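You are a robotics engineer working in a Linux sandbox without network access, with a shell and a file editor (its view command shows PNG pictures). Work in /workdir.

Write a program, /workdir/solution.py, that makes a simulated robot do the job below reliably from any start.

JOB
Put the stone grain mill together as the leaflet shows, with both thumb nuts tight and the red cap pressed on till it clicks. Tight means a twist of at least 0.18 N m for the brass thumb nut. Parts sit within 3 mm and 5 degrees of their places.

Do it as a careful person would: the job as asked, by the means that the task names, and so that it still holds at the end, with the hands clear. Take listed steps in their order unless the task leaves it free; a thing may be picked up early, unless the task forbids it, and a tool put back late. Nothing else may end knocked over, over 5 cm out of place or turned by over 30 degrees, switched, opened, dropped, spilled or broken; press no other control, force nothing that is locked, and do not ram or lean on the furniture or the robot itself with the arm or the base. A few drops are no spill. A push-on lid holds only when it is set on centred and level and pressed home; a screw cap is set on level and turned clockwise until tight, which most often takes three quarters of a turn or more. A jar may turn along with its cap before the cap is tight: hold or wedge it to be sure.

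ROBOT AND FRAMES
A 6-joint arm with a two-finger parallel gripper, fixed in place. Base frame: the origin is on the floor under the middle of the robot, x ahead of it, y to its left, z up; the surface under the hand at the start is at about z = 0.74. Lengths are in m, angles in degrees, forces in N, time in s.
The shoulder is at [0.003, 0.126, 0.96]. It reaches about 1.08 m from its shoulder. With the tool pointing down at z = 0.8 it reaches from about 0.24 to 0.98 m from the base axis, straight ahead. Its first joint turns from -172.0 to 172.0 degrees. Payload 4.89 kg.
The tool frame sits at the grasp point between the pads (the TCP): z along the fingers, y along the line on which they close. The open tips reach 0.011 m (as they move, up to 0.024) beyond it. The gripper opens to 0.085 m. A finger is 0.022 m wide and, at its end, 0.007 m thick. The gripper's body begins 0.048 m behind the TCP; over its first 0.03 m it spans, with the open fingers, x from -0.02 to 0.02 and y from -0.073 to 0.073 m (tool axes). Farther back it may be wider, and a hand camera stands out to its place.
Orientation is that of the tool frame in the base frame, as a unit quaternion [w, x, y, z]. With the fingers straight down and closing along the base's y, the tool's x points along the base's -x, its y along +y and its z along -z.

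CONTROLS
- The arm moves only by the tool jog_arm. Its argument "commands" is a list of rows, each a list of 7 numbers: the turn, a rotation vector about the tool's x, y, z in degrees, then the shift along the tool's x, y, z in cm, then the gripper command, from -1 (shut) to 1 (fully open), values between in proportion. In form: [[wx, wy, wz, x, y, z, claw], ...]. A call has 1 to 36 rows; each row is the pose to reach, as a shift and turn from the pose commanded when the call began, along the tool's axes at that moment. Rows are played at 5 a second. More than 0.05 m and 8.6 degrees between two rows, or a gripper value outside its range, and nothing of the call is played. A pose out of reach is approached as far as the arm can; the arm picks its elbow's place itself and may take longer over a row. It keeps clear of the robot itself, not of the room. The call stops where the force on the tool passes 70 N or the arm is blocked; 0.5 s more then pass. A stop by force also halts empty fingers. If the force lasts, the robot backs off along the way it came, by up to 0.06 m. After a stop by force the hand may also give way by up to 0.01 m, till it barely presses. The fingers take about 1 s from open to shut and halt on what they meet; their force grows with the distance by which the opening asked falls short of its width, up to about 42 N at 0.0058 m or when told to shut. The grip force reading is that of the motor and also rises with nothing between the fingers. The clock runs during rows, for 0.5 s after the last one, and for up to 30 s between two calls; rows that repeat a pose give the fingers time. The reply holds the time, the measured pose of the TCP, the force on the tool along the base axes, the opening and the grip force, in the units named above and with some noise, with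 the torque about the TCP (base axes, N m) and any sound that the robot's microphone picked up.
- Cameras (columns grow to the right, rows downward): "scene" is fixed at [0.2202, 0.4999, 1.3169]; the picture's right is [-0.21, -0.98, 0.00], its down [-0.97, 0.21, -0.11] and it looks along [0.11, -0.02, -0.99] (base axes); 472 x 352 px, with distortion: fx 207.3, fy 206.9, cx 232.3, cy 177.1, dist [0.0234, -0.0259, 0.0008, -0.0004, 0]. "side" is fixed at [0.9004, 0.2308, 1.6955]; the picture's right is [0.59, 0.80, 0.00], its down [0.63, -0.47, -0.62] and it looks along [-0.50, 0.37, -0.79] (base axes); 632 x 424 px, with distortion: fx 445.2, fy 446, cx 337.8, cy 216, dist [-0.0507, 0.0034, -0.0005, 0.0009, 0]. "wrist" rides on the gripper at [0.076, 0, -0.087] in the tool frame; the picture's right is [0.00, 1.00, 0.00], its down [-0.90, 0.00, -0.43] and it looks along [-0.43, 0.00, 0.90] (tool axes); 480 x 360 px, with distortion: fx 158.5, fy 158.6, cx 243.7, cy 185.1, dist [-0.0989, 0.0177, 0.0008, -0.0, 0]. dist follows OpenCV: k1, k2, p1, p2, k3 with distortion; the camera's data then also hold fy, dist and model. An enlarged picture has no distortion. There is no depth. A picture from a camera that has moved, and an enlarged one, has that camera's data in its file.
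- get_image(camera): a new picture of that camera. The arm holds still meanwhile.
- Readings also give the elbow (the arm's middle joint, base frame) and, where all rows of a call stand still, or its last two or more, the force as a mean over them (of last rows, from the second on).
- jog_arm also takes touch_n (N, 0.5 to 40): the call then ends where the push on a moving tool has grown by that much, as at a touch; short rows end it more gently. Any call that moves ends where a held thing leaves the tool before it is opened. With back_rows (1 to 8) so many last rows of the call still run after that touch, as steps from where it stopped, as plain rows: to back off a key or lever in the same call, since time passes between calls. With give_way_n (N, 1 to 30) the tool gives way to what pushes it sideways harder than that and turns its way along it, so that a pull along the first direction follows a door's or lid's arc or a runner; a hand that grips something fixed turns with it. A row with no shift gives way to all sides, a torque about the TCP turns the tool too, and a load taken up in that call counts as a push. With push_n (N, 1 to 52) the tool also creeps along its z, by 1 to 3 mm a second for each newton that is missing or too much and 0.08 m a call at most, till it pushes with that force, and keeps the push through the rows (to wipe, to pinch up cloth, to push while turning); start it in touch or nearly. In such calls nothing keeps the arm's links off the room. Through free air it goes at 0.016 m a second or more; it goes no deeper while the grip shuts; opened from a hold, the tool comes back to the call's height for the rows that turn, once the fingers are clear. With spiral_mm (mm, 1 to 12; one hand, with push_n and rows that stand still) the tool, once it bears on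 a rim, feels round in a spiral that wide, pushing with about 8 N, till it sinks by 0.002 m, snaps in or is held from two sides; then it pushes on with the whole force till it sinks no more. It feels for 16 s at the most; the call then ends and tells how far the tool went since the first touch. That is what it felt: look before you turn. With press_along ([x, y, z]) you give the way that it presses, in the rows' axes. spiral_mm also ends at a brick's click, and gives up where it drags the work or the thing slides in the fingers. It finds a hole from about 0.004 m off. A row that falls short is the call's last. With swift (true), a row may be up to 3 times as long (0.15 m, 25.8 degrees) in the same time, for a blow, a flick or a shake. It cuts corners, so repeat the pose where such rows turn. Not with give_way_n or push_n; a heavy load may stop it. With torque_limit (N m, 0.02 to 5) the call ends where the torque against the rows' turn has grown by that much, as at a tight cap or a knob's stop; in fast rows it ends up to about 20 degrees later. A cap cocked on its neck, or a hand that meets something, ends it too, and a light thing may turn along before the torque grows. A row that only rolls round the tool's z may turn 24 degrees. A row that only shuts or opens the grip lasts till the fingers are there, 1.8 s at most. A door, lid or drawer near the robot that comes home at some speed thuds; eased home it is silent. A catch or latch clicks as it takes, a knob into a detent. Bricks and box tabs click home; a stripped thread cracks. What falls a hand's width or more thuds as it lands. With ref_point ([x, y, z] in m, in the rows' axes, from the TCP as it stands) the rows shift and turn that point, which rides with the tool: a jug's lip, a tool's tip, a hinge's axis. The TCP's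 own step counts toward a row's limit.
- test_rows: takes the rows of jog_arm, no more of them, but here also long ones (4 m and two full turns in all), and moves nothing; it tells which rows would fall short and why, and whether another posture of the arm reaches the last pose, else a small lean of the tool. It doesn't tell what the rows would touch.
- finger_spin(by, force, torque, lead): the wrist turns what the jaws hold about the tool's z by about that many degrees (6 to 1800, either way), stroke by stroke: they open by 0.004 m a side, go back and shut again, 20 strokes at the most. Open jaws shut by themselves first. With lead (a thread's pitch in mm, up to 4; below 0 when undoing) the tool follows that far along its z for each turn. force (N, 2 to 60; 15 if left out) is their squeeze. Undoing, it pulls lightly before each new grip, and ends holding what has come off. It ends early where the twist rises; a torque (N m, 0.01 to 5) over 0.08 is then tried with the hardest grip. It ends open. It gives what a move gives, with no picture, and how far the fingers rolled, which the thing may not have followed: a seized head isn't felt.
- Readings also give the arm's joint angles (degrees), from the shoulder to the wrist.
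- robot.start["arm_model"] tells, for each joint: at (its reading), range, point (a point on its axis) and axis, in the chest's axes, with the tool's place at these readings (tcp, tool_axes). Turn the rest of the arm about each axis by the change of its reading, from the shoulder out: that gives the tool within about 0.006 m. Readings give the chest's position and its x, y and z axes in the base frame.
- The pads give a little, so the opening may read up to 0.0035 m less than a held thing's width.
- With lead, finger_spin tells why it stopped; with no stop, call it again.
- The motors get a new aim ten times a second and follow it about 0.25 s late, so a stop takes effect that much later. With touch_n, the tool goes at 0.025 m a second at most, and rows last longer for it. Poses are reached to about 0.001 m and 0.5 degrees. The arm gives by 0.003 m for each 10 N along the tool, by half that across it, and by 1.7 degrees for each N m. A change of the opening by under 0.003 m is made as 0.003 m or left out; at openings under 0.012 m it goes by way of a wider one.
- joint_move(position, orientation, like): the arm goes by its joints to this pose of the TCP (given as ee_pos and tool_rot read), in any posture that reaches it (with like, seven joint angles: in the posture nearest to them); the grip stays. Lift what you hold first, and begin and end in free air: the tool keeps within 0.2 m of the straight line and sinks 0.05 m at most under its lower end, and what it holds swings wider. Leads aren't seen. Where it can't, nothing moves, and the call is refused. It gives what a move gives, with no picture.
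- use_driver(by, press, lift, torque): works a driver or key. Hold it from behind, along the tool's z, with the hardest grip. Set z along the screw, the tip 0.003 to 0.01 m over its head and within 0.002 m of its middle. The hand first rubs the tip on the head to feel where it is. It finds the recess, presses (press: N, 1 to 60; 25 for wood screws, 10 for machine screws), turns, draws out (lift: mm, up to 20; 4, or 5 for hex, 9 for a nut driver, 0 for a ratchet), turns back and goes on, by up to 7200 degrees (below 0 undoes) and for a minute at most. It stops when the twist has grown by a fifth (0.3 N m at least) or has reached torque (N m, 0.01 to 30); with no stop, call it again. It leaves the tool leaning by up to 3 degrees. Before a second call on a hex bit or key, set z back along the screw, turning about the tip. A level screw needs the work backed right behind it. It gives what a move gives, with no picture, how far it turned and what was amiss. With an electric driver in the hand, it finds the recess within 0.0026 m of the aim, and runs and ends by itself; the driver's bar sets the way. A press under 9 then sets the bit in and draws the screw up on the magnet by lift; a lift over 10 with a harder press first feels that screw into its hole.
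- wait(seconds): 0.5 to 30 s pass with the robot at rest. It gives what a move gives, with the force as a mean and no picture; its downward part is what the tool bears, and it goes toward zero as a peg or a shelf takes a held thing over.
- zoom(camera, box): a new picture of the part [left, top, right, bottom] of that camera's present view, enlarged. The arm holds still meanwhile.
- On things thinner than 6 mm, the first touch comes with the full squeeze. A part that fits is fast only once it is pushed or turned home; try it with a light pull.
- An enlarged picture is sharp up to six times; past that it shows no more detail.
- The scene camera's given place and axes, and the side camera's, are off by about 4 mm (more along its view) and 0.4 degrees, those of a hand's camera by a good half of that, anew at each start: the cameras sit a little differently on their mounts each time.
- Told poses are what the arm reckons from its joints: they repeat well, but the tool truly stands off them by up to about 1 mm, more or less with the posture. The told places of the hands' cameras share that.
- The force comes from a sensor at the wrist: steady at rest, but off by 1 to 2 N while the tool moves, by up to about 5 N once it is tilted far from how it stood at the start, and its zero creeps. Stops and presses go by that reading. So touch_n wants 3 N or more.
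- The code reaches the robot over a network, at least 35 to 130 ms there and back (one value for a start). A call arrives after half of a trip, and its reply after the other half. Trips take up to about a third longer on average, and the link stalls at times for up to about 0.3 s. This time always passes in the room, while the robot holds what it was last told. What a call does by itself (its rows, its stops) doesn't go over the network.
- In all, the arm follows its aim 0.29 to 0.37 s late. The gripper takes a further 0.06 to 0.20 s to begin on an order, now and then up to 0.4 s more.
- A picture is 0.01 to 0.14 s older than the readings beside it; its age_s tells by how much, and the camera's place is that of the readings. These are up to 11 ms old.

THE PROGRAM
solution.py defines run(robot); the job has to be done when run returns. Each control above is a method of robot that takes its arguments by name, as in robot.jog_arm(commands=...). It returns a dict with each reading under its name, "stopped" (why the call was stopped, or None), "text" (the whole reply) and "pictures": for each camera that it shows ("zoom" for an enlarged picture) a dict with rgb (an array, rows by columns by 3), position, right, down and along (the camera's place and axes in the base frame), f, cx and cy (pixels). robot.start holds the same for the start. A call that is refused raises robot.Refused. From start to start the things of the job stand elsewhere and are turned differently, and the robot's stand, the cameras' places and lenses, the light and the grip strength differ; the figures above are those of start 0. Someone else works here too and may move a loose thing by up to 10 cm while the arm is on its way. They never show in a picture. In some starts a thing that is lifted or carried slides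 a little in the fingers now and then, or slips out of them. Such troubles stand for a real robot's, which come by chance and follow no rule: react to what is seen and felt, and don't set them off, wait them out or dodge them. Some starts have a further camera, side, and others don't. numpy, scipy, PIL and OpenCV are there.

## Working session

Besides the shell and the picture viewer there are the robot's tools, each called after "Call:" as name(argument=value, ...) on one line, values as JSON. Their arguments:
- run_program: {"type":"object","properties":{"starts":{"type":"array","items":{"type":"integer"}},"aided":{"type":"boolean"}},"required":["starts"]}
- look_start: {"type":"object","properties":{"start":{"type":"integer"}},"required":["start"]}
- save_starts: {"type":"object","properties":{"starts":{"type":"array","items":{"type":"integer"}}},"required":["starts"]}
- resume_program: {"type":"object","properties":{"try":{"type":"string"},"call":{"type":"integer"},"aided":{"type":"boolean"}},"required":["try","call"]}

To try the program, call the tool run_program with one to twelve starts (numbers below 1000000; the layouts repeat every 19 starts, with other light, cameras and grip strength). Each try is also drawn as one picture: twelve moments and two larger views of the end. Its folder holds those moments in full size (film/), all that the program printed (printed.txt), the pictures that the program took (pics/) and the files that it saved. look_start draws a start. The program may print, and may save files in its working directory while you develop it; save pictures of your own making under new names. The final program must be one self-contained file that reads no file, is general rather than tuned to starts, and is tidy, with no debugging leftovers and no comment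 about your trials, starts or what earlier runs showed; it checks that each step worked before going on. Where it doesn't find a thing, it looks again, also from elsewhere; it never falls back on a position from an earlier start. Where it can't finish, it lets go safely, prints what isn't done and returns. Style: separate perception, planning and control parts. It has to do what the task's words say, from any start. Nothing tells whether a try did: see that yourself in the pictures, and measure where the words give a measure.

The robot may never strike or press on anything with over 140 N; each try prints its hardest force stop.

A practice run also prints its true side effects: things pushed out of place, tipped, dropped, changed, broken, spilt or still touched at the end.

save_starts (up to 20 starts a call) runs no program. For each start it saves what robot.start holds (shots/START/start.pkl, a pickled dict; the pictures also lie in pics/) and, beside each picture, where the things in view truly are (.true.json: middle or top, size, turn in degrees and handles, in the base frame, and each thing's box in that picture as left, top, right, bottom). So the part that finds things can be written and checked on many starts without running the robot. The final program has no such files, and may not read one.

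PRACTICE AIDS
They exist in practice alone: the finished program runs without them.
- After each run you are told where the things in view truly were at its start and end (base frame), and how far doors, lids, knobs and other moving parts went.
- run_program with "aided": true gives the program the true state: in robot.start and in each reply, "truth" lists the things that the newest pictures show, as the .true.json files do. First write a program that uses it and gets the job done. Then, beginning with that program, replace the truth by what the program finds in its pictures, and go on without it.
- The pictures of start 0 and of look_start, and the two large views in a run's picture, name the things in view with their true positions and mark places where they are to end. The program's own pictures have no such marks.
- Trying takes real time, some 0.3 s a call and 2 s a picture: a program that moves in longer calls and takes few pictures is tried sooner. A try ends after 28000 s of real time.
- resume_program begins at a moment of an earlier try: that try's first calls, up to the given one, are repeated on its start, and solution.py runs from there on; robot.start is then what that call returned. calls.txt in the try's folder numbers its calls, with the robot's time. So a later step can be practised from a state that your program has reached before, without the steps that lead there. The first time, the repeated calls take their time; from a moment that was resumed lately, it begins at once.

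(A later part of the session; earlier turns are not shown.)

```bash
cd /workdir && wc -l src/*.py dev/*.py && cat src/0_head.py src/a_geometry.py src/b_shapes.py
```

```text
    10 src/0_head.py
   202 src/a_geometry.py
   209 src/b_shapes.py
   221 src/c_vision.py
   158 src/d_search.py
   192 src/e_scene.py
   112 src/f_kinematics.py
   359 src/g_planner.py
   108 src/h_arm.py
   236 src/i_worker.py
   181 src/j_job.py
    35 dev/alib.py
    31 dev/base.py
    23 dev/dbg.py
    47 dev/dims.py
    46 dev/dims3.py
     2 dev/ed.py
    39 dev/fit0.py
    56 dev/kin.py
    16 dev/lib.py
   106 dev/log.py
    15 dev/mosaic.py
    47 dev/old_b_models.py
    28 dev/resume.py
     7 dev/scenes.py
    12 dev/sheet.py
    14 dev/surveys.py
    18 dev/t_board.py
    13 dev/t_board2.py
     8 dev/t_c1.py
    14 dev/t_c2.py
    14 dev/t_c3.py
    25 dev/t_c4.py
     9 dev/t_c5.py
    15 dev/t_cal.py
    40 dev/t_dims1.py
    33 dev/t_dims2.py
    21 dev/t_fetch.py
    19 dev/t_find.py
    16 dev/t_hand.py
    12 dev/t_hand2.py
     7 dev/t_kin.py
    15 dev/t_l.py
    12 dev/t_leaf.py
    16 dev/t_map.py
     6 dev/t_nan.py
    19 dev/t_ortho.py
    22 dev/t_paint.py
    11 dev/t_plan.py
    18 dev/t_plan2.py
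    12 dev/t_plan3.py
    10 dev/t_plan4.py
    23 dev/t_scene.py
     8 dev/t_show.py
    13 dev/t_show2.py
     8 dev/t_stand.py
    10 dev/tab.py
     8 dev/truths.py
    25 dev/x1.py
    38 dev/x2.py
    72 dev/x3.py
    24 dev/x4.py
    40 dev/x5.py
    32 dev/x6.py
    26 dev/x7.py
    15 dev/x8.py
  3259 total
"""Puts the stone grain mill together, step by step as its leaflet shows."""
from collections import namedtuple
from functools import cached_property, lru_cache

import cv2
import numpy as np
from numpy.linalg import inv, norm
from scipy.ndimage import gaussian_filter1d
from scipy.spatial.transform import Rotation

# ======================================================================================
# Geometry: poses and simple solids
# ======================================================================================

MM = 1e-3
DEGREE = np.pi / 180
UP = np.array([0.0, 0.0, 1.0])
SAME = np.eye(4)


def shift(x=0.0, y=0.0, z=0.0):
    pose = np.eye(4)
    pose[:3, 3] = x, y, z
    return pose


def nudge(step):
    """The pose given by three shifts (m) and a rotation vector (rad)."""
    pose = shift(*step[:3])
    pose[:3, :3] = cv2.Rodrigues(np.array(step[3:], float))[0]
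    return pose


def turn(axis, degrees):
    return nudge(np.eye(6)[3 + "xyz".index(axis)] * degrees * DEGREE)


def about(point, change):
    """A change of pose, made about the given point instead of the origin."""
    return shift(*point) @ change @ shift(*np.negative(point))


def step_between(first, second):
    """Shift (m) and rotation vector (rad) that lead from one pose to another, in the axes of the first."""
    change = inv(first) @ second
    return np.r_[change[:3, 3], Rotation.from_matrix(change[:3, :3]).as_rotvec()]


def straight(first, last, gap, degrees=7.0):
    """Poses on the straight way from one pose to another, without the first."""
    step = step_between(first, last)
    count = int(max(norm(step[:3]) / gap, norm(step[3:]) / (degrees * DEGREE))) + 1
    return [first @ nudge(step * (index + 1) / count) for index in range(count)]


def carry(pose, points):
    """Points, given in the frame of a pose (or of a stack of poses), in the frame outside it."""
    offset = pose[:3, 3] if pose.ndim == 2 else pose[:, None, :3, 3]
    return points @ np.swapaxes(pose[..., :3, :3], -1, -2) + offset


def components(pose, points):
    """Like carry, but as separate arrays of x, y and z."""
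    return (pose[:3, :3] @ points.reshape(-1, 3).T + pose[:3, 3:]).reshape(3, *points.shape[:-1])


def unit(vectors):
    return vectors / np.maximum(norm(vectors, axis=-1, keepdims=True), 1e-12)


def heading(pose):
    return np.arctan2(pose[1, 0], pose[0, 0]) / DEGREE


def angle_between(first, second):
    return np.arccos(np.clip(unit(first) @ unit(second), -1, 1)) / DEGREE


def spaced(first, last, gap):
    """Evenly spread values from first to last, no further apart than the gap."""
    return np.linspace(first, last, int(np.ceil(norm(np.subtract(last, first)) / gap - 1e-9)) + 1)


def grid(*axes):
    return np.stack(np.meshgrid(*axes), -1).reshape(-1, len(axes))


def within_slab(starts, rays, low, high):
    """From where to where (0 to 1) each ray lies between two bounds."""
    rays = np.where(np.abs(rays) < 1e-9, 1e-9, rays)
    first, second = (low - starts) / rays, (high - starts) / rays
    return np.maximum(np.minimum(first, second), 0), np.minimum(np.maximum(first, second), 1)


class Block:
    """A box, given by its spans along x, y and z in mm."""

    def __init__(self, x, y, z, at=SAME, paint=None):
        spans = np.array([x, y, z], float) * MM
        self.at, self.paint = at @ shift(*spans.mean(axis=1)), paint
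        self.back = inv(self.at)
        self.half = np.ptp(spans, axis=1) / 2

    def distance(self, points):
        over = np.abs(components(self.back, points)) - self.half[:, None]
        return norm(np.maximum(over, 0), axis=0) + np.minimum(over.max(axis=0), 0)

    def crosses(self, starts, ends, slack):
        """Which segments go deeper into the box than the slack."""
        starts, ends = carry(self.back, starts), carry(self.back, ends)
        enter, leave = within_slab(starts, ends - starts, slack - self.half, self.half - slack)
        return np.maximum.reduce(list(enter.T)) < np.minimum.reduce(list(leave.T))

    def skin(self, gap):
        points = grid(*[spaced(-half, half, gap) for half in self.half])
        return carry(self.at, points[(np.abs(points) > self.half - 1e-9).any(axis=1)])


class Round:
    """A rod, tube or funnel along z, in mm; a radius is one value or a pair for the lower and upper end."""

    def __init__(self, z, outer, inner=0.0, at=SAME, paint=None):
        self.z = np.array(z, float) * MM
        self.outer = np.broadcast_to(outer, 2) * MM
        self.inner = np.broadcast_to(inner, 2) * MM
        self.at, self.back, self.paint = at, inv(at), paint
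        self.flare = np.diff(self.outer)[0] / np.diff(self.z)[0]

    def distance(self, points):
        x, y, height = components(self.back, points)
        radius = np.sqrt(x * x + y * y)
        across = radius - np.interp(height, self.z, self.outer)
        if self.inner.any():
            across = np.maximum(across, np.interp(height, self.z, self.inner) - radius)
        across /= np.hypot(1, self.flare)
        along = np.maximum(self.z[0] - height, height - self.z[1])
        return norm(np.maximum([across, along], 0), axis=0) + np.minimum(np.maximum(across, along), 0)

    def crosses(self, starts, ends, slack):
        """Which segments go deeper into the wall than the slack."""
        starts = carry(self.back, starts)
        rays = carry(self.back, ends) - starts
        enter, leave = within_slab(starts[:, 2], rays[:, 2], self.z[0] + slack, self.z[1] - slack)

        def beyond(share, radii):
            x, y, z = (starts + share[:, None] * rays).T
            return np.hypot(x, y) - np.interp(z, self.z, radii)

        speed = np.hypot(rays[:, 0], rays[:, 1]) + 1e-9
        nearest = -np.sum(starts[:, :2] * rays[:, :2], axis=1) / speed ** 2
        slope = np.clip(self.flare * rays[:, 2] / speed, -0.999999, 0.999999)
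        deepest = nearest + beyond(nearest, (0, 0)) * slope / np.sqrt(1 - slope ** 2) / speed
        hits = (enter < leave) & (beyond(np.clip(deepest, enter, leave), self.outer) < -slack)
        if self.inner.any():
            hits &= np.maximum(beyond(enter, self.inner), beyond(leave, self.inner)) > slack
        return hits

    def skin(self, gap):
        corners = np.c_[np.r_[self.inner[0], self.outer, self.inner[::-1]], self.z[[0, 0, 1, 1, 0]]]
        sides = zip(corners, corners[1:] if self.inner.any() else corners[1:4])
        rings = []
        for radius, height in np.vstack([spaced(first, last, gap)[:-1] for first, last in sides]):
            angles = spaced(0, 2 * np.pi, min(gap / (radius + 1e-9), np.pi / 4))[:-1]
            rings.append(np.c_[radius * np.cos(angles), radius * np.sin(angles), np.full(len(angles), height)])
        return carry(self.at, np.vstack(rings))


def strut(first, last, width, thick):
    """A block between two points (mm) that lie in the y-z plane or, with the same y, in the x-z plane."""
    along = np.subtract(last, first, dtype=float)
    across = np.array([1.0, 0, 0] if along[1] else [0, 1.0, 0])
    at = shift(*np.multiply(first, MM))
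    at[:3, :3] = np.c_[across, np.cross(unit(along), across), unit(along)]
    return Block((-width / 2, width / 2), (-thick / 2, thick / 2), (0, norm(along)), at)


class Body:
    """Solids that move as one."""

    def __init__(self, solids):
        self.solids = solids
        corners = np.vstack([solid.skin(1.0) for solid in solids])
        self.low, self.high = corners.min(axis=0), corners.max(axis=0)
        self.middle = (self.low + self.high) / 2
        self.radius = norm(corners - self.middle, axis=1).max()

    @lru_cache(maxsize=200)
    def skin(self, gap):
        points = np.vstack([solid.skin(gap) for solid in self.solids])
        return points[self.distance(points) > -0.5 * MM]

    def distance(self, points, matters=0.03, pose=SAME):
        """Distance to the body at a pose, negative inside; beyond `matters` only a lower bound."""
        local = components(inv(pose), points).reshape(3, -1)
        result = norm(np.maximum(np.maximum(self.low[:, None] - local, local - self.high[:, None]), 0), axis=0)
        near = result < matters
        if near.any():
            close = local[:, near].T
            result[near] = np.min([solid.distance(close) for solid in self.solids], axis=0)
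        return result.reshape(points.shape[:-1])

    def hides(self, points, eye):
        """Which of the points the body hides from the eye."""
        rays = unit(eye - points)
        near = norm(np.cross(self.middle - points, rays), axis=1) < self.radius
        hidden = np.zeros(len(points), bool)
        if near.any():
            starts, ends = points[near] + 1.2 * MM * rays[near], eye - 25 * MM * rays[near]
            hidden[near] = np.any([solid.crosses(starts, ends, 0.2 * MM) for solid in self.solids], axis=0)
        return hidden


# ======================================================================================
# Shapes, in mm: the hand, the workplace, and the mill's parts as they stand when fitted
# ======================================================================================

OPEN = 85 * MM
PAD_HALF_WIDTH = 11 * MM
CAMERA_IN_HAND = np.array([76, 0, -87]) * MM
LENS = shift(*CAMERA_IN_HAND) @ turn("y", -25.5)


def tip_reach(width):
    """How far the fingertips reach beyond the TCP at an opening; they swing on links."""
    return np.sqrt((57.5 * MM) ** 2 - (width / 2 - 5.7 * MM) ** 2) - 33 * MM


@lru_cache(maxsize=60)
def _hand(width):
    gap, tip = width / 2, tip_reach(width * MM) / MM
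    solids = []
    for side in (1, -1):
        joint, knuckle = (0, side * (gap + 25.5), tip - 51), (0, side * (55 + width / 7.5), -66)
        solids += [Block((-11, 11), (side * gap, side * (gap + 7.5)), (tip - 37.5, tip)),
                   Block((-8, 8), (side * gap, side * (gap + 14)), (tip - 37.5, tip - 7)),
                   strut((0, side * (gap + 8), tip - 33), joint, 17, 13),
                   strut((0, side * (gap + 7.5), tip - 40), (0, side * 13, -80), 39, 12),
                   strut(joint, knuckle, 27, 14), strut(knuckle, (0, side * 30, -84), 27, 16)]
    return Body(solids + [Block((-20, 20), (-40, 40), (-100, -55)), Round((-100, -78), (38, 26)),
                          Round((-200, -100), 40), Block((-46, -20), (-15, 15), (-125, -80)),
                          strut((37, 0, -122), (72, 0, -104), 14, 12), Block((-13, 13), (-13, 13), (-26, -1), LENS)])


def hand_body(width):
    """The gripper and its camera in the tool frame, at an opening."""
    return _hand(int(np.clip(round(width / MM), 0, 85)))


def circle(radius, z, x=0.0, y=0.0, arc=(0, 360), at=SAME):
    """Points and tangents along a round edge."""
    count = int(np.clip((arc[1] - arc[0]) * DEGREE * radius / 1.5, 20, 90))
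    angles = np.linspace(*arc, count, endpoint=False) * DEGREE
    cos, sin, zero = np.cos(angles), np.sin(angles), np.zeros(count)
    points = carry(at, np.c_[x + radius * cos, y + radius * sin, z + zero] * MM)
    return points, np.c_[-sin, cos, zero] @ at[:3, :3].T


def line(first, last, at=SAME):
    """Points and tangents along a straight edge."""
    first, last = carry(at, np.array([first, last]) * MM)
    count = int(np.clip(norm(last - first) / (1.5 * MM), 6, 30))
    shares = (np.arange(count)[:, None] + 1) / (count + 1)
    return first + shares * (last - first), np.tile(unit(last - first), (count, 1))


def rectangle(x, y, z, corner=0.0, at=SAME):
    """The four straight edges of a rectangle, short of its rounded corners."""
    return ([line((x[0] + corner, side, z), (x[1] - corner, side, z), at) for side in y] +
            [line((side, y[0] + corner, z), (side, y[1] - corner, z), at) for side in x])


def square(half, z):
    return rectangle((-half, half), (-half, half), z)


def lying(height, roll=90):
    """The rest of a part that is rolled over, its origin that high above the ground."""
    return shift(z=height * MM) @ turn("x", roll)


class Model:
    """A shape: its solids, the edges that show in pictures, and the round solids whose flanks show.

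    It looks the same after a turn by `period` degrees about its z (0: after any turn) and, if it is `reversible`,
    upside down. `rests` are the poses in which it may stand or lie; the edges of its `underside` show only from below.
    """

    def __init__(self, name, solids, edges, flanks=(), period=360, rests=(SAME,), underside=(), reversible=False):
        self.name, self.body, self.edges, self.underside = name, Body(solids), edges, underside
        self.flanks, self.period, self.rests = [solids[index] for index in flanks], period, rests
        self.height, self.reversible = self.body.high[2], reversible
        self.flip = about(self.body.middle, turn("x", 180))

    @cached_property
    def dabs(self):
        """(paint, points) pairs that cover the painted solids."""
        return [(solid.paint, solid.skin(self.body.radius / 9)) for solid in self.body.solids if solid.paint]

    def edges_from(self, eye):
        """All edge points and tangents as they lie for an eye at the given place."""
        edges = [*self.edges, *(self.underside if eye[2] < 0 else ())]
        for solid in self.flanks:
            x, y, z = carry(solid.back, eye)
            cosine = (solid.outer[0] + solid.flare * (z - solid.z[0])) / (np.hypot(x, y) + 1e-9)
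            for side in (-1, 1) if abs(cosine) < 0.7 else ():
                angle = np.arctan2(y, x) + side * np.arccos(cosine)
                ends = np.c_[solid.outer * np.cos(angle), solid.outer * np.sin(angle), solid.z]
                edges.append(line(*ends / MM, solid.at))
        return np.vstack([edge[0] for edge in edges]), np.vstack([edge[1] for edge in edges])

    def turned(self, pose, step=10):
        """All poses in which the shape lies just as in the given one."""
        return [pose @ way_up @ turn("z", angle) for way_up in ((SAME, self.flip) if self.reversible else (SAME,))
                for angle in range(0, 360, self.period or step)]


def turned_part(name, z, outer, inner, bevel, paint, neck=0):
    """A tube with bevelled ends, which may stand on a narrower neck."""
    foot, top = z
    solids = [Round((foot, top - bevel), outer, inner, paint=paint),
              Round((top - bevel, top), (outer, outer - bevel), (inner, inner + bevel), paint=paint)]
    edges = [circle(outer - bevel, top), circle(outer, top - bevel), circle(inner + bevel, top),
             circle(outer, foot + bevel)]
    underside, rests = [circle(outer - bevel, foot), circle(inner + bevel, 0)], [SAME, lying(outer)]
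    if neck:
        solids.append(Round((0, foot), neck, inner, paint=paint))
        edges.append(circle(neck, bevel))
        underside += [circle(neck - bevel, 0), circle(neck, foot)]
        rests.append(lying(top, 180))
    return Model(name, solids, edges, range(0, len(solids), 2), 0, rests, underside, reversible=not neck)


TABLE_HEIGHT = 0.74
POSTS = (68, -68)
PLATE, SHOULDER, POST_TOP = 61, 121, 198
KNOB_AXIS = shift(z=18.5 * MM) @ turn("x", 90)
CRANK_KNOB = shift(89 * MM)
SHEET = turn("x", 60)

BOARD = Model("board", [Block((-419, 419), (-169, 169), (-12, -2), paint="board")],
              rectangle((-419, 419), (-169, 169), 0), period=180)
LEAFLET = Model("leaflet", [Block((-210, 210), (0, 297), (-4, 0), SHEET, "paper"), Block((-210, 210), (0, 195), (-4, 0))],
                rectangle((-210, 210), (0, 297), 0, at=SHEET))
# The table top, and the space beside and behind the board that is left to other things.
TABLE = Model("table", [Block((-900, 900), (-200, 460), (-60, -13)), Block((-900, 900), (450, 500), (0, 900)),
                        Block((-900, -500), (-200, 460), (-11, 110)), Block((520, 900), (-200, 460), (-11, 70)),
                        Block((-900, -280), (240, 460), (-11, 110))], [])
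CORRIDOR = Model("way of the flour catcher", [Block((-65, 65), (-200, -70), (0, 100))], [])
HOLDER = Model("holder", [Block((-27, 163), (-28, 28), (0, 20), paint="beech")],
               [*rectangle((-27, 163), (-28, 28), 20, 3), circle(7.8, 20), circle(12, 20, 56.2)])
STAND = Model(
    "stand",
    [*[Round(z, radius, at=shift(x * MM)) for x in POSTS
       for z, radius in (((PLATE, SHOULDER), 8.9), ((SHOULDER, POST_TOP - 1), 4))],
     Block((-85, 85), (-70, 70), (46, PLATE), paint="beech"), Block((-85, 85), (-70, 70), (0, 6.4)),
     Block((-83, -35.1), (-68.2, 68.2), (0, 46)), Block((35.1, 83), (-68.2, 68.2), (0, 46)),
     Block((-36, 36), (19, 68.2), (0, 46)), Round((PLATE, PLATE + 3.5), 53.9, 50.3),
     Block((-10, 10), (30.5, 36), (PLATE, PLATE + 4)), Block((-10, 10), (-36, -30.5), (PLATE, PLATE + 4))],
    [*rectangle((-85, 85), (-70, 70), PLATE, 6), circle(10.3, PLATE), circle(53.9, PLATE), circle(50.3, PLATE),
     circle(3.9, PLATE, 22, -31.55), circle(3.9, PLATE, -22, -31.55),
     *[circle(radius, z, x) for x in POSTS for radius, z in ((8.9, SHOULDER), (3, POST_TOP))],
     *[line((x, -68.2, 6.4), (x, -68.2, 46)) for x in (35.1, -35.1)],
     *[line((-35, -70, z), (35, -70, z)) for z in (6.4, 46)]],
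    flanks=range(4))
DRAWER = Model(
    "flour catcher",
    [Round((53.6, 62), 9.2, at=KNOB_AXIS, paint="brass"), Round((43, 53.6), 5, at=KNOB_AXIS),
     Block((-33.7, 33.7), (-43.2, 43.2), (0, 3), paint="beech"),
     *[Block((side * 30.3, side * 33.7), (-43.2, 43.2), (0, 36)) for side in (1, -1)],
     *[Block((-33.7, 33.7), (side * 39.8, side * 43.2), (0, 36)) for side in (1, -1)]],
    [*rectangle((-33.7, 33.7), (-43.2, 43.2), 36, 3), *rectangle((-30.3, 30.3), (-39.8, 39.8), 36, 1),
     *rectangle((-33.7, 33.7), (-43.2, 43.2), 0, 3), circle(9.2, 53.6, at=KNOB_AXIS), circle(9.2, 61.4, at=KNOB_AXIS)],
    flanks=(0, 1))
BUSH = turned_part("bronze bush", (14, 26), 14, 7.2, 1, "bronze", neck=9.9)
BED = Model(
    "bed stone",
    [Round((0, 20), 29.8, 14.6, paint="stone"), *[Round((0, 20), 5.8, at=turn("z", angle) @ shift(30 * MM))
                                                  for side in (0, 180) for angle in range(side - 48, side + 49, 12)]],
    [circle(14.6, 20), *[edge for z in (0, 20) for side in (1, -1) for edge in
                         (circle(35.8, z, arc=(side * 90 + 36, side * 90 + 144)),
                          line((-19, side * 29.8, z), (19, side * 29.8, z)))]],
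    period=180)
SPINDLE = Model(
    "spindle",
    [Round((159, 167), 3.5), Round((0, 26), 7), Block((-4.9, 4.9), (-4.9, 4.9), (26, 159), paint="mirror")],
    [circle(2.7, 168), circle(3.5, 167.2), *square(4, 159), *square(4.9, 158), *square(4.9, 27.6),
     circle(6, 27), circle(7, 26), circle(7, 1),
     *[line((x, y, z), (x, y, z + 64)) for x in (4.85, -4.85) for y in (4.85, -4.85) for z in (29, 93)]],
    flanks=(0, 1), period=90, rests=(SAME, lying(7, 91), lying(7, 70), lying(62, 110)))
RING = turned_part("white ring", (0, 9), 12.5, 7.3, 0.8, "white")
RUNNER = Model("runner stone", [Round((0, 18), 35.8, 5.2, paint="stone"), Round((18, 32.3), 14.4, 5.2, paint="steel")],
               [circle(35.8, 18), circle(35.8, 0), circle(14.4, 32.3), *square(5.15, 32.3),
                circle(3.8, 18, 19.4), circle(3.8, 18, -19.4)], flanks=(0, 1), period=180)
CASING = Model("casing", [Round((0, 58), 49, 40.5, paint="beech")],
               [circle(48.9, 56.4), circle(40.3, 56.6), circle(48.9, 1.5)],
               flanks=(0,), period=0, rests=(SAME, lying(49)), underside=[circle(40.3, 1.4)], reversible=True)
HOPPER = Model("hopper",
               [Round((35, 52.3), 49, 48, paint="copper"), Round((9, 35), (22, 49), (21, 48), paint="copper"),
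                Round((6, 8.5), 48.9, 21), Round((0, 6), 40, 38)],
               [circle(48.9, 52.3), circle(48.3, 36.5), circle(49, 33), circle(48.9, 9), circle(20.6, 7.9)],
               flanks=(0,), period=0, rests=(SAME, lying(49)))
SLEEVE = turned_part("sleeve", (0, 50), 8.9, 4.3, 0.8, "black")
BRIDGE = Model("bridge bar", [Block((-83, 83), (-14, 14), (0, 12), paint="walnut")],
               [*rectangle((-83, 83), (-14, 14), 11.5, 4), *rectangle((-83, 83), (-14, 14), 0.5, 4),
                *[circle(4.75, 11.6, x) for x in POSTS], circle(8.5, 11.6)], period=180)
NUT = turned_part("thumb nut", (4, 15), 13.8, 4.2, 0.85, "brass", neck=10)
CRANK = Model(
    "crank",
    [Round((0, 28), 11.4, 5.2, paint="black"), Round((27, 34), (7, 12.6), at=CRANK_KNOB),
     Round((34, 62), 12.6, at=CRANK_KNOB, paint="beech"), Round((62, 69.5), (12.6, 7), at=CRANK_KNOB, paint="beech"),
     Block((9, 99.4), (-7.85, 7.85), (21.2, 26.9), paint="black")],
    [circle(11.4, 0), circle(11.4, 27.8, arc=(40, 320)), *square(5.2, 27.8), *square(5.2, 0),
     circle(7, 69.4, 89), circle(12.6, 62, 89),
     *[line((13, y, z), (97, y, z)) for y in (7.85, -7.85) for z in (21.2, 26.9)],
     *[line((99.4, -6, z), (99.4, 6, z)) for z in (21.2, 26.9)]],
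    flanks=range(4), rests=(SAME, lying(11.1, 87.4), lying(11.1, -87.4)))
CAP = Model("red cap", [Round((0, 13), 12, paint="red"), Round((13, 15.1), (12, 10), paint="red")],
            [circle(12, 13), circle(10, 15.1), circle(12, 0.8)], flanks=(0,), period=0,
            rests=(SAME, lying(12), lying(15, 180)), underside=[circle(11.2, 0), circle(3.8, 0)])
```

```bash
cd /workdir && cat src/c_vision.py src/d_search.py
```

```text
# ======================================================================================
# Perception: fitting a shape's edges to pictures
# ======================================================================================

class Camera:
    """What all views share: the camera's true place relative to its told place, and the colour of the board."""

    SPREAD = np.array([3 * MM] * 3 + [0.3 * DEGREE] * 3)

    def __init__(self):
        self.correction = SAME
        self.board_colour = np.array([165.0, 140.0, 105.0])


def tint(colours):
    """Brightness, redness and yellowness, as logarithms."""
    return (np.log(colours + 8) @ np.array([[1 / 3, 1, 0], [1 / 3, -1, 1], [1 / 3, 0, -1]])).astype(np.float32)


def camera_pose(picture):
    pose = shift(*picture["position"])
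    pose[:3, :3] = Rotation.from_matrix(np.c_[picture["right"], picture["down"], picture["along"]]).as_matrix()
    return pose


class View:
    """One undistorted picture, the place it was taken from, and the (body, pose) pairs that the arm held before it."""

    def __init__(self, picture, camera, blockers=()):
        self.told, self.camera, self.blockers = camera_pose(picture), camera, list(blockers)
        self.lens = np.array([[picture["f"], 0, picture["cx"]],
                              [0, picture.get("fy", picture["f"]), picture["cy"]], [0, 0, 1]])
        self.rgb = picture["rgb"].astype(np.float32)

    @property
    def pose(self):
        return self.told @ self.camera.correction

    @property
    def eye(self):
        return self.pose[:3, 3]

    @cached_property
    def slopes(self):
        """The picture's structure tensor (xx, xy, yy), as contrast per pixel."""
        smooth = cv2.GaussianBlur(self.rgb, (0, 0), 0.9)
        level = cv2.GaussianBlur(self.rgb.mean(axis=2), (0, 0), 2.5)[..., None] + 25
        dx, dy = (cv2.Sobel(smooth, cv2.CV_32F, *order, scale=1 / 8) / level for order in ((1, 0), (0, 1)))
        return np.dstack([(dx * dx).sum(axis=2), (dx * dy).sum(axis=2), (dy * dy).sum(axis=2)])

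    @cached_property
    def _tints(self):
        return tint(cv2.GaussianBlur(self.rgb, (0, 0), 1.2))

    def tints(self, pixels=None):
        """The tints of the picture, or of some pixels in it, relative to the board's."""
        return (self._tints if pixels is None else self.sample(pixels, self._tints)) - tint(self.camera.board_colour)

    def pixels(self, points, pose=None):
        local = carry(inv(self.pose if pose is None else pose), points) @ self.lens.T
        return local[..., :2] / np.maximum(local[..., 2:], 1e-3)

    def scale(self, point):
        """Pixels to the metre at a point."""
        return self.lens[0, 0] / max(carry(inv(self.pose), point)[2], 0.02)

    def sample(self, pixels, image=None):
        flat = pixels.reshape(len(pixels), -1, 2).astype(np.float32)
        values = cv2.remap(self.rgb if image is None else image, flat, None, cv2.INTER_LINEAR,
                           borderMode=cv2.BORDER_REPLICATE)
        return values.reshape(*pixels.shape[:-1], -1)

    def shows(self, points, blockers=()):
        """Which points are in the picture and not hidden."""
        pixels = self.pixels(points)
        shown = ((pixels >= 3) & (pixels < np.array(self.rgb.shape[1::-1]) - 4)).all(axis=-1)
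        for body, pose in [*blockers, *self.blockers]:
            if shown.any():
                back = inv(pose)
                shown[shown] = ~body.hides(carry(back, points[shown]), carry(back, self.eye))
        return shown


def edge_likeness(tensor, normal):
    """From 0 to 1: how plainly a structure tensor shows an edge with the given normal."""
    x, y = normal[..., 0], normal[..., 1]
    across = tensor[..., 0] * x * x + 2 * tensor[..., 1] * x * y + tensor[..., 2] * y * y
    contrast = np.sqrt(np.maximum(across - 3 * (tensor[..., 0] + tensor[..., 2] - across), 0))
    return contrast / (contrast + 0.05)


class Sighting:
    """The edge points of a model that one view should show, and where it does show them."""

    def __init__(self, view, model, pose, others=()):
        points, tangents = model.edges_from(carry(inv(pose), view.eye))
        shown = view.shows(carry(pose, points), [(model.body, pose), *others])
        self.view, self.points, self.tangents = view, points[shown], tangents[shown]
        self.found = self.normals = self.weights = None
        self.scale = view.scale(carry(pose, self.points.mean(axis=0) if shown.any() else model.body.middle))

    def __len__(self):
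        return len(self.points)

    def expected(self, pose):
        pixels = self.view.pixels(carry(pose, self.points))
        along = unit(self.view.pixels(carry(pose, self.points + 0.1 * MM * self.tangents)) - pixels)
        return pixels, np.c_[-along[:, 1], along[:, 0]]

    def slide(self, pose, reach):
        """Match the outline as a whole, moved about the picture by up to `reach` metres."""
        pixels, normals = self.expected(pose)
        span = reach * self.scale
        moves = grid(*[spaced(-span, span, max(1.0, span / 24))] * 2)
        some = slice(None, None, len(self) // 250 + 1)
        tensors = self.view.sample(pixels[some, None] + moves, self.view.slopes)
        scores = edge_likeness(tensors, normals[some, None]).mean(axis=0)
        best = moves[np.argmax(scores * (1 - 0.15 * np.sum(moves ** 2, axis=1) / span ** 2))]
        self.found, self.normals, self.weights = pixels + best, normals, np.ones(len(self))

    def seek(self, pose, span):
        """Match each point with the plainest edge within about `span` pixels across it."""
        pixels, normals = self.expected(pose)
        across = np.arange(-np.ceil(span) - 4, np.ceil(span) + 4.1, 0.5)
        width = np.clip(0.5 * MM * self.scale, 1, 3)
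        along = np.linspace(-width, width, 5)[:, None, None] * np.c_[normals[:, 1], -normals[:, 0]]
        lines = pixels[:, None] + across[:, None] * normals[:, None]
        profiles = np.mean([self.view.sample(lines + offset[:, None]) for offset in along], axis=0)
        contrast = norm(gaussian_filter1d(profiles, 1.6, axis=1, order=1), axis=2) * 2
        contrast /= profiles.mean(axis=(1, 2))[:, None] + 25
        peaks = (contrast >= np.roll(contrast, 1, 1)) & (contrast > np.roll(contrast, -1, 1))
        peaks &= np.abs(across) < span + 1.5
        best = np.argmax(peaks * np.sqrt(contrast) * np.exp(-0.5 * (across / span) ** 2), axis=1)
        rows = np.arange(len(self))
        left, middle, right = (contrast[rows, np.clip(best + k, 0, len(across) - 1)] for k in (-1, 0, 1))
        offsets = across[best] + 0.25 * (right - left) / np.maximum(2 * middle - left - right, 1e-9)
        self.weights = peaks[rows, best] * middle ** 2 / (middle ** 2 + 0.04 ** 2)
        self.found, self.normals = pixels + np.where(self.weights > 0, offsets, 0)[:, None] * normals, normals

    def misses(self, pose, seen_from=None):
        return np.sum((self.view.pixels(carry(pose, self.points), seen_from) - self.found) * self.normals, axis=1)

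    def apart(self, first, second):
        """How far apart, in metres, the outlines of two poses lie in the picture."""
        pixels, normals = self.expected(first)
        return np.sqrt(np.mean(np.sum((self.expected(second)[0] - pixels) * normals, axis=1) ** 2)) / self.scale

    def common_errors(self):
        """How the misses change with errors that the whole outline shares: two small shifts and a swelling."""
        offsets = self.found - self.found.mean(axis=0)
        swelling = np.sum(offsets * self.normals, axis=1) / norm(offsets, axis=1).mean()
        return np.vstack([0.08 * self.normals.T, 0.15 * swelling]) * MM * self.scale

    def support(self, pose):
        """For each point, from 0 to 1: how well the picture bears it out."""
        pixels, normals = self.expected(pose)
        across = np.array([-1, -0.5, 0, 0.5, 1])[:, None] * max(0.7, 0.3 * MM * self.scale)
        tensors = self.view.sample(pixels[:, None] + across * normals[:, None], self.view.slopes)
        return edge_likeness(tensors, normals[:, None]).max(axis=1)


def leeway(x, y, z, roll, pitch, yaw):
    """How far a pose may be off: three shifts in mm and three turns in degrees."""
    return np.array([x * MM, y * MM, z * MM, roll * DEGREE, pitch * DEGREE, yaw * DEGREE]) + 1e-7


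def adjust(sightings, pose, belief, spread, pivot, tolerance, camera):
    """Weighted least squares for a pose, and for the camera's correction if a camera is given."""
    probes = [nudge(step) for step in np.eye(6) * 1e-5]
    spread = np.r_[spread, camera.SPREAD] if camera else spread
    for _ in range(3):
        frame = pose @ pivot
        strayed = step_between(belief @ pivot, frame)
        if camera:
            strayed = np.r_[strayed, step_between(SAME, camera.correction)]
        matrix, vector = np.diag(spread ** -2.0), -strayed / spread ** 2
        for sighting in sightings:
            misses = sighting.misses(pose)
            moved = [sighting.misses(frame @ probe @ inv(pivot)) for probe in probes]
            if camera:
                moved += [sighting.misses(pose, sighting.view.pose @ probe) for probe in probes]
            slopes, common = (np.array(moved) - misses) / 1e-5, sighting.common_errors()
            weights = sighting.weights / (1 + (misses / tolerance) ** 2) ** 2 * min(1, 60 / len(sighting)) / 0.5 ** 2
            shared = np.linalg.solve((common * weights) @ common.T + np.eye(3), common * weights)
            gains = slopes * weights - (slopes * weights) @ common.T @ shared
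            matrix += gains @ slopes.T
            vector -= gains @ misses
        step = np.linalg.solve(matrix, vector)
        pose = frame @ nudge(step[:6]) @ inv(pivot)
        if camera:
            camera.correction = camera.correction @ nudge(step[6:])
    return pose


def fit(model, pose, views, spread, reach=0.0, pivot=SAME, others=(), camera=None, belief=None):
    """The pose near the given one that best explains the views, and its support from 0 to 1.

    The pose strays from the belief (by default the given pose) by about `spread`, in the frame `pivot` of the model.
    The outline is first sought within `reach` metres. `others` are (body, pose) pairs that may hide it.
    The support is NaN where the views show too little of the model.
    """
    belief = pose if belief is None else belief

    def sight():
        return [seen for seen in (Sighting(view, model, pose, others) for view in views) if len(seen) >= 12]

    if reach:
        sightings = sight()
        for sighting in sightings:
            sighting.slide(pose, reach)
        pose = adjust(sightings, pose, belief, spread, pivot, 50.0, camera)
    sightings = sight()
    if not sightings:
        return pose, np.nan
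    for span in (4.0, 3.0, 2.0, 1.5, 1.5):
        for sighting in sightings:
            sighting.seek(pose, span)
        pose = adjust(sightings, pose, belief, spread, pivot, span, camera)
    return pose, float(np.concatenate([sighting.support(pose) for sighting in sightings]).mean())


# ======================================================================================
# Perception: searching pictures for shapes that rest on level ground
# ======================================================================================

# Middle and spread of brightness, redness and yellowness, as in View.tints.
PAINTS = {
    "beech": ((-0.2, 0.12, 0.15), (0.25, 0.055, 0.08)),
    "black": ((-0.88, -0.06, -0.17), (0.25, 0.06, 0.08)),
    "board": ((0.0, 0.0, 0.0), (0.25, 0.05, 0.06)),
    "brass": ((-0.4, 0.12, 0.49), (0.35, 0.09, 0.13)),
    "bronze": ((-0.5, 0.2, 0.31), (0.35, 0.07, 0.11)),
    "copper": ((-0.85, 0.46, 0.1), (0.3, 0.16, 0.1)),
    "mirror": ((-0.3, 0.05, 0.0), (0.4, 0.1, 0.13)),
    "paper": ((0.05, -0.09, -0.17), (0.25, 0.05, 0.04)),
    "red": ((-0.55, 0.69, -0.08), (0.25, 0.16, 0.07)),
    "steel": ((0.0, -0.1, -0.19), (0.35, 0.06, 0.07)),
    "stone": ((-0.03, -0.09, -0.17), (0.25, 0.04, 0.045)),
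    "walnut": ((-0.75, 0.19, 0.02), (0.2, 0.07, 0.08)),
    "white": ((0.28, -0.11, -0.17), (0.14, 0.04, 0.04)),
}


def paint_likeness(tints, paint):
    middle, spread = np.array(PAINTS[paint], np.float32)
    return 1 / (1 + (np.sum(((tints - middle) / spread) ** 2, axis=-1) / 6) ** 2)


def paint_support(model, pose, views, others=()):
    """From 0 to 1: how well the views show the model's paints where the pose puts them."""
    likeness = [np.zeros(1)]
    for paint, points in model.dabs:
        points = carry(pose, points)
        for view in views:
            shown = points[view.shows(points, [(model.body, pose), *others])]
            if len(shown):
                likeness.append(paint_likeness(view.tints(view.pixels(shown)), paint))
    return np.concatenate(likeness).mean()


@lru_cache(maxsize=None)
def outline_from_above(model, rest):
    """Points and directions of the edges that show from above when a model lies in one of its rests."""
    pose = model.rests[rest]
    points, tangents = model.edges_from(carry(inv(pose), 10 * UP))
    eyes = carry(inv(pose), np.array([[1, 0, 3], [0, 1, 3], [-1, 0, 3], [0, -1, 3]]))
    tangents = tangents @ pose[:3, :3].T
    shown = (np.sum([model.body.hides(points, eye) for eye in eyes], axis=0) <= 1) & (np.abs(tangents[:, 2]) < 0.9)
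    some = np.flatnonzero(shown)[::shown.sum() // 100 + 1]
    return carry(pose, points[some]), np.arctan2(tangents[some, 1], tangents[some, 0])


@lru_cache(maxsize=None)
def paints_from_above(model, rest):
    """(paint, point) pairs on the faces that show from above when a model lies in one of its rests."""
    pose, dabs = model.rests[rest], []
    up = pose[2, :3]
    for solid in model.body.solids:
        if solid.paint in PAINTS:
            points = solid.skin(max(1.5 * MM, model.body.radius / 30))
            points = points[~model.body.hides(points, 10 * up) & (solid.distance(points + MM * up) > 0.5 * MM)]
            for aside in np.vstack([pose[:2, :3], -pose[:2, :3]]) * 1.2 * MM:
                points = points[solid.crosses(points + aside + 0.01 * up, points + aside - 0.01 * up, 0)]
            some = np.random.default_rng(0).permutation(carry(pose, points))[:20]
            dabs += [(solid.paint, point) for point in some]
    return dabs


class Evidence:
    """Maps, over one view, of edges that run in given level directions and of paints."""

    DIRECTIONS = 8

    def __init__(self, view, blur):
        self.view, self.maps, self.blur = view, {}, blur
        rows, columns = view.rgb.shape[:2]
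        self.pixels = grid(np.arange(columns), np.arange(rows)).reshape(rows, columns, 2).astype(np.float32)
        coarse = self.pixels[3::6, 3::6]
        rays = np.dstack([coarse, np.ones(coarse.shape[:2])]).reshape(-1, 3) @ inv(view.lens).T
        clear = view.shows(carry(view.pose, 0.25 * rays)).reshape(coarse.shape[:2]).astype(np.float32)
        self.maps["seen"] = cv2.resize(cv2.erode(clear, np.ones((3, 3))), (columns, rows))
        self.tints = view.tints()

    def __getitem__(self, key):
        if key not in self.maps:
            likeness = paint_likeness(self.tints, key) if key in PAINTS else self._edges(key)
            self.maps[key] = likeness.astype(np.float32) * self.maps["seen"]
        return self.maps[key]

    def _edges(self, direction):
        angle = direction * np.pi / self.DIRECTIONS
        vanishing = self.view.lens @ self.view.pose[:3, :3].T @ [np.cos(angle), np.sin(angle), 0]
        along = unit(vanishing[:2] - self.pixels * vanishing[2])
        likeness = edge_likeness(self.view.slopes, along[..., ::-1] * [-1, 1])
        return cv2.dilate(likeness.astype(np.float32), np.ones((self.blur, self.blur)))


class Mosaic:
    """The evidence of several views, laid over each other on level grids above a patch of ground."""

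    def __init__(self, views, low, high, ground, cell=2 * MM):
        self.low, self.ground, self.cell, self.layers = np.array(low), ground, cell, {}
        self.size = np.ceil((np.array(high) - low) / cell).astype(int)
        blurs = [cell * view.lens[0, 0] / (view.eye[2] - ground) for view in views]
        self.evidence = [Evidence(view, 2 * max(1, round(blur / 2)) + 1) for view, blur in zip(views, blurs)]

    def _total(self, key, level):
        corner = shift(*self.low, self.ground + 2 * self.cell * level)
        total = np.zeros(self.size[::-1], np.float32)
        for evidence in self.evidence:
            onto = evidence.view.lens @ (inv(evidence.view.pose) @ corner)[:3, [0, 1, 3]] * [self.cell, self.cell, 1]
            total += cv2.warpPerspective(evidence[key], onto, tuple(self.size), flags=cv2.WARP_INVERSE_MAP | 1)
        return total

    def _layer(self, key, height):
        level = round(height / (2 * self.cell))
        if ("seen", level) not in self.layers:
            self.layers["seen", level] = self._total("seen", level) + 0.3
        if (key, level) not in self.layers:
            self.layers[key, level] = (self._total(key, level) + 0.05) / self.layers["seen", level]
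        return self.layers[key, level]

    def _mean(self, keys, points):
        """For each cell, the mean evidence at the points as they lie around it."""
        total = np.zeros(self.size[::-1], np.float32)
        for key, point in zip(keys, points):
            x, y = np.clip(np.round(point[:2] / self.cell).astype(int), 1 - self.size, self.size - 1)
            total[max(-y, 0):self.size[1] - max(y, 0), max(-x, 0):self.size[0] - max(x, 0)] += \
                self._layer(key, point[2])[max(y, 0):self.size[1] + min(y, 0), max(x, 0):self.size[0] + min(x, 0)]
        return total / len(points) if len(points) else total + 1

    def likely_poses(self, model, rest, count, yaws=None):
        """The poses in which a model in one of its rests agrees best with the evidence."""
        points, angles = outline_from_above(model, rest)
        dabs = paints_from_above(model, rest)
        middle = points.mean(axis=0) * [1, 1, 0]
        period = model.period if np.allclose(np.abs(model.rests[rest][2, 2]), 1) else 360
        gap = min(1.8 * self.cell / norm((points - middle)[:, :2], axis=1).max() / DEGREE, 10)
        peaks = []
        for yaw in spaced(*(yaws or (0, period)), gap):
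            pose = turn("z", yaw) @ shift(*-middle)
            directions = np.round((angles / np.pi + yaw / 180) * Evidence.DIRECTIONS).astype(int) % Evidence.DIRECTIONS
            scores = self._mean(directions, carry(pose, points))
            scores *= self._mean([paint for paint, _ in dabs], [carry(pose, point) for _, point in dabs]) + 0.1
            for _ in range(count):
                _, score, _, cell = cv2.minMaxLoc(scores)
                cv2.circle(scores, cell, 5, 0, -1)
                peaks.append((score, shift(*self.low + self.cell * np.array(cell), self.ground) @ pose))
        poses = []
        for _, pose in sorted(peaks, key=lambda peak: -peak[0]):
            placed = carry(pose, points)
            twins = [other @ turn("z", angle) for other in poses for angle in range(0, 360, period or 360)]
            if all(norm(placed - carry(twin, points), axis=1).mean() > 6 * self.cell for twin in twins):
                poses.append(pose)
                if len(poses) == count:
                    break
        return [pose @ model.rests[rest] for pose in poses]
```

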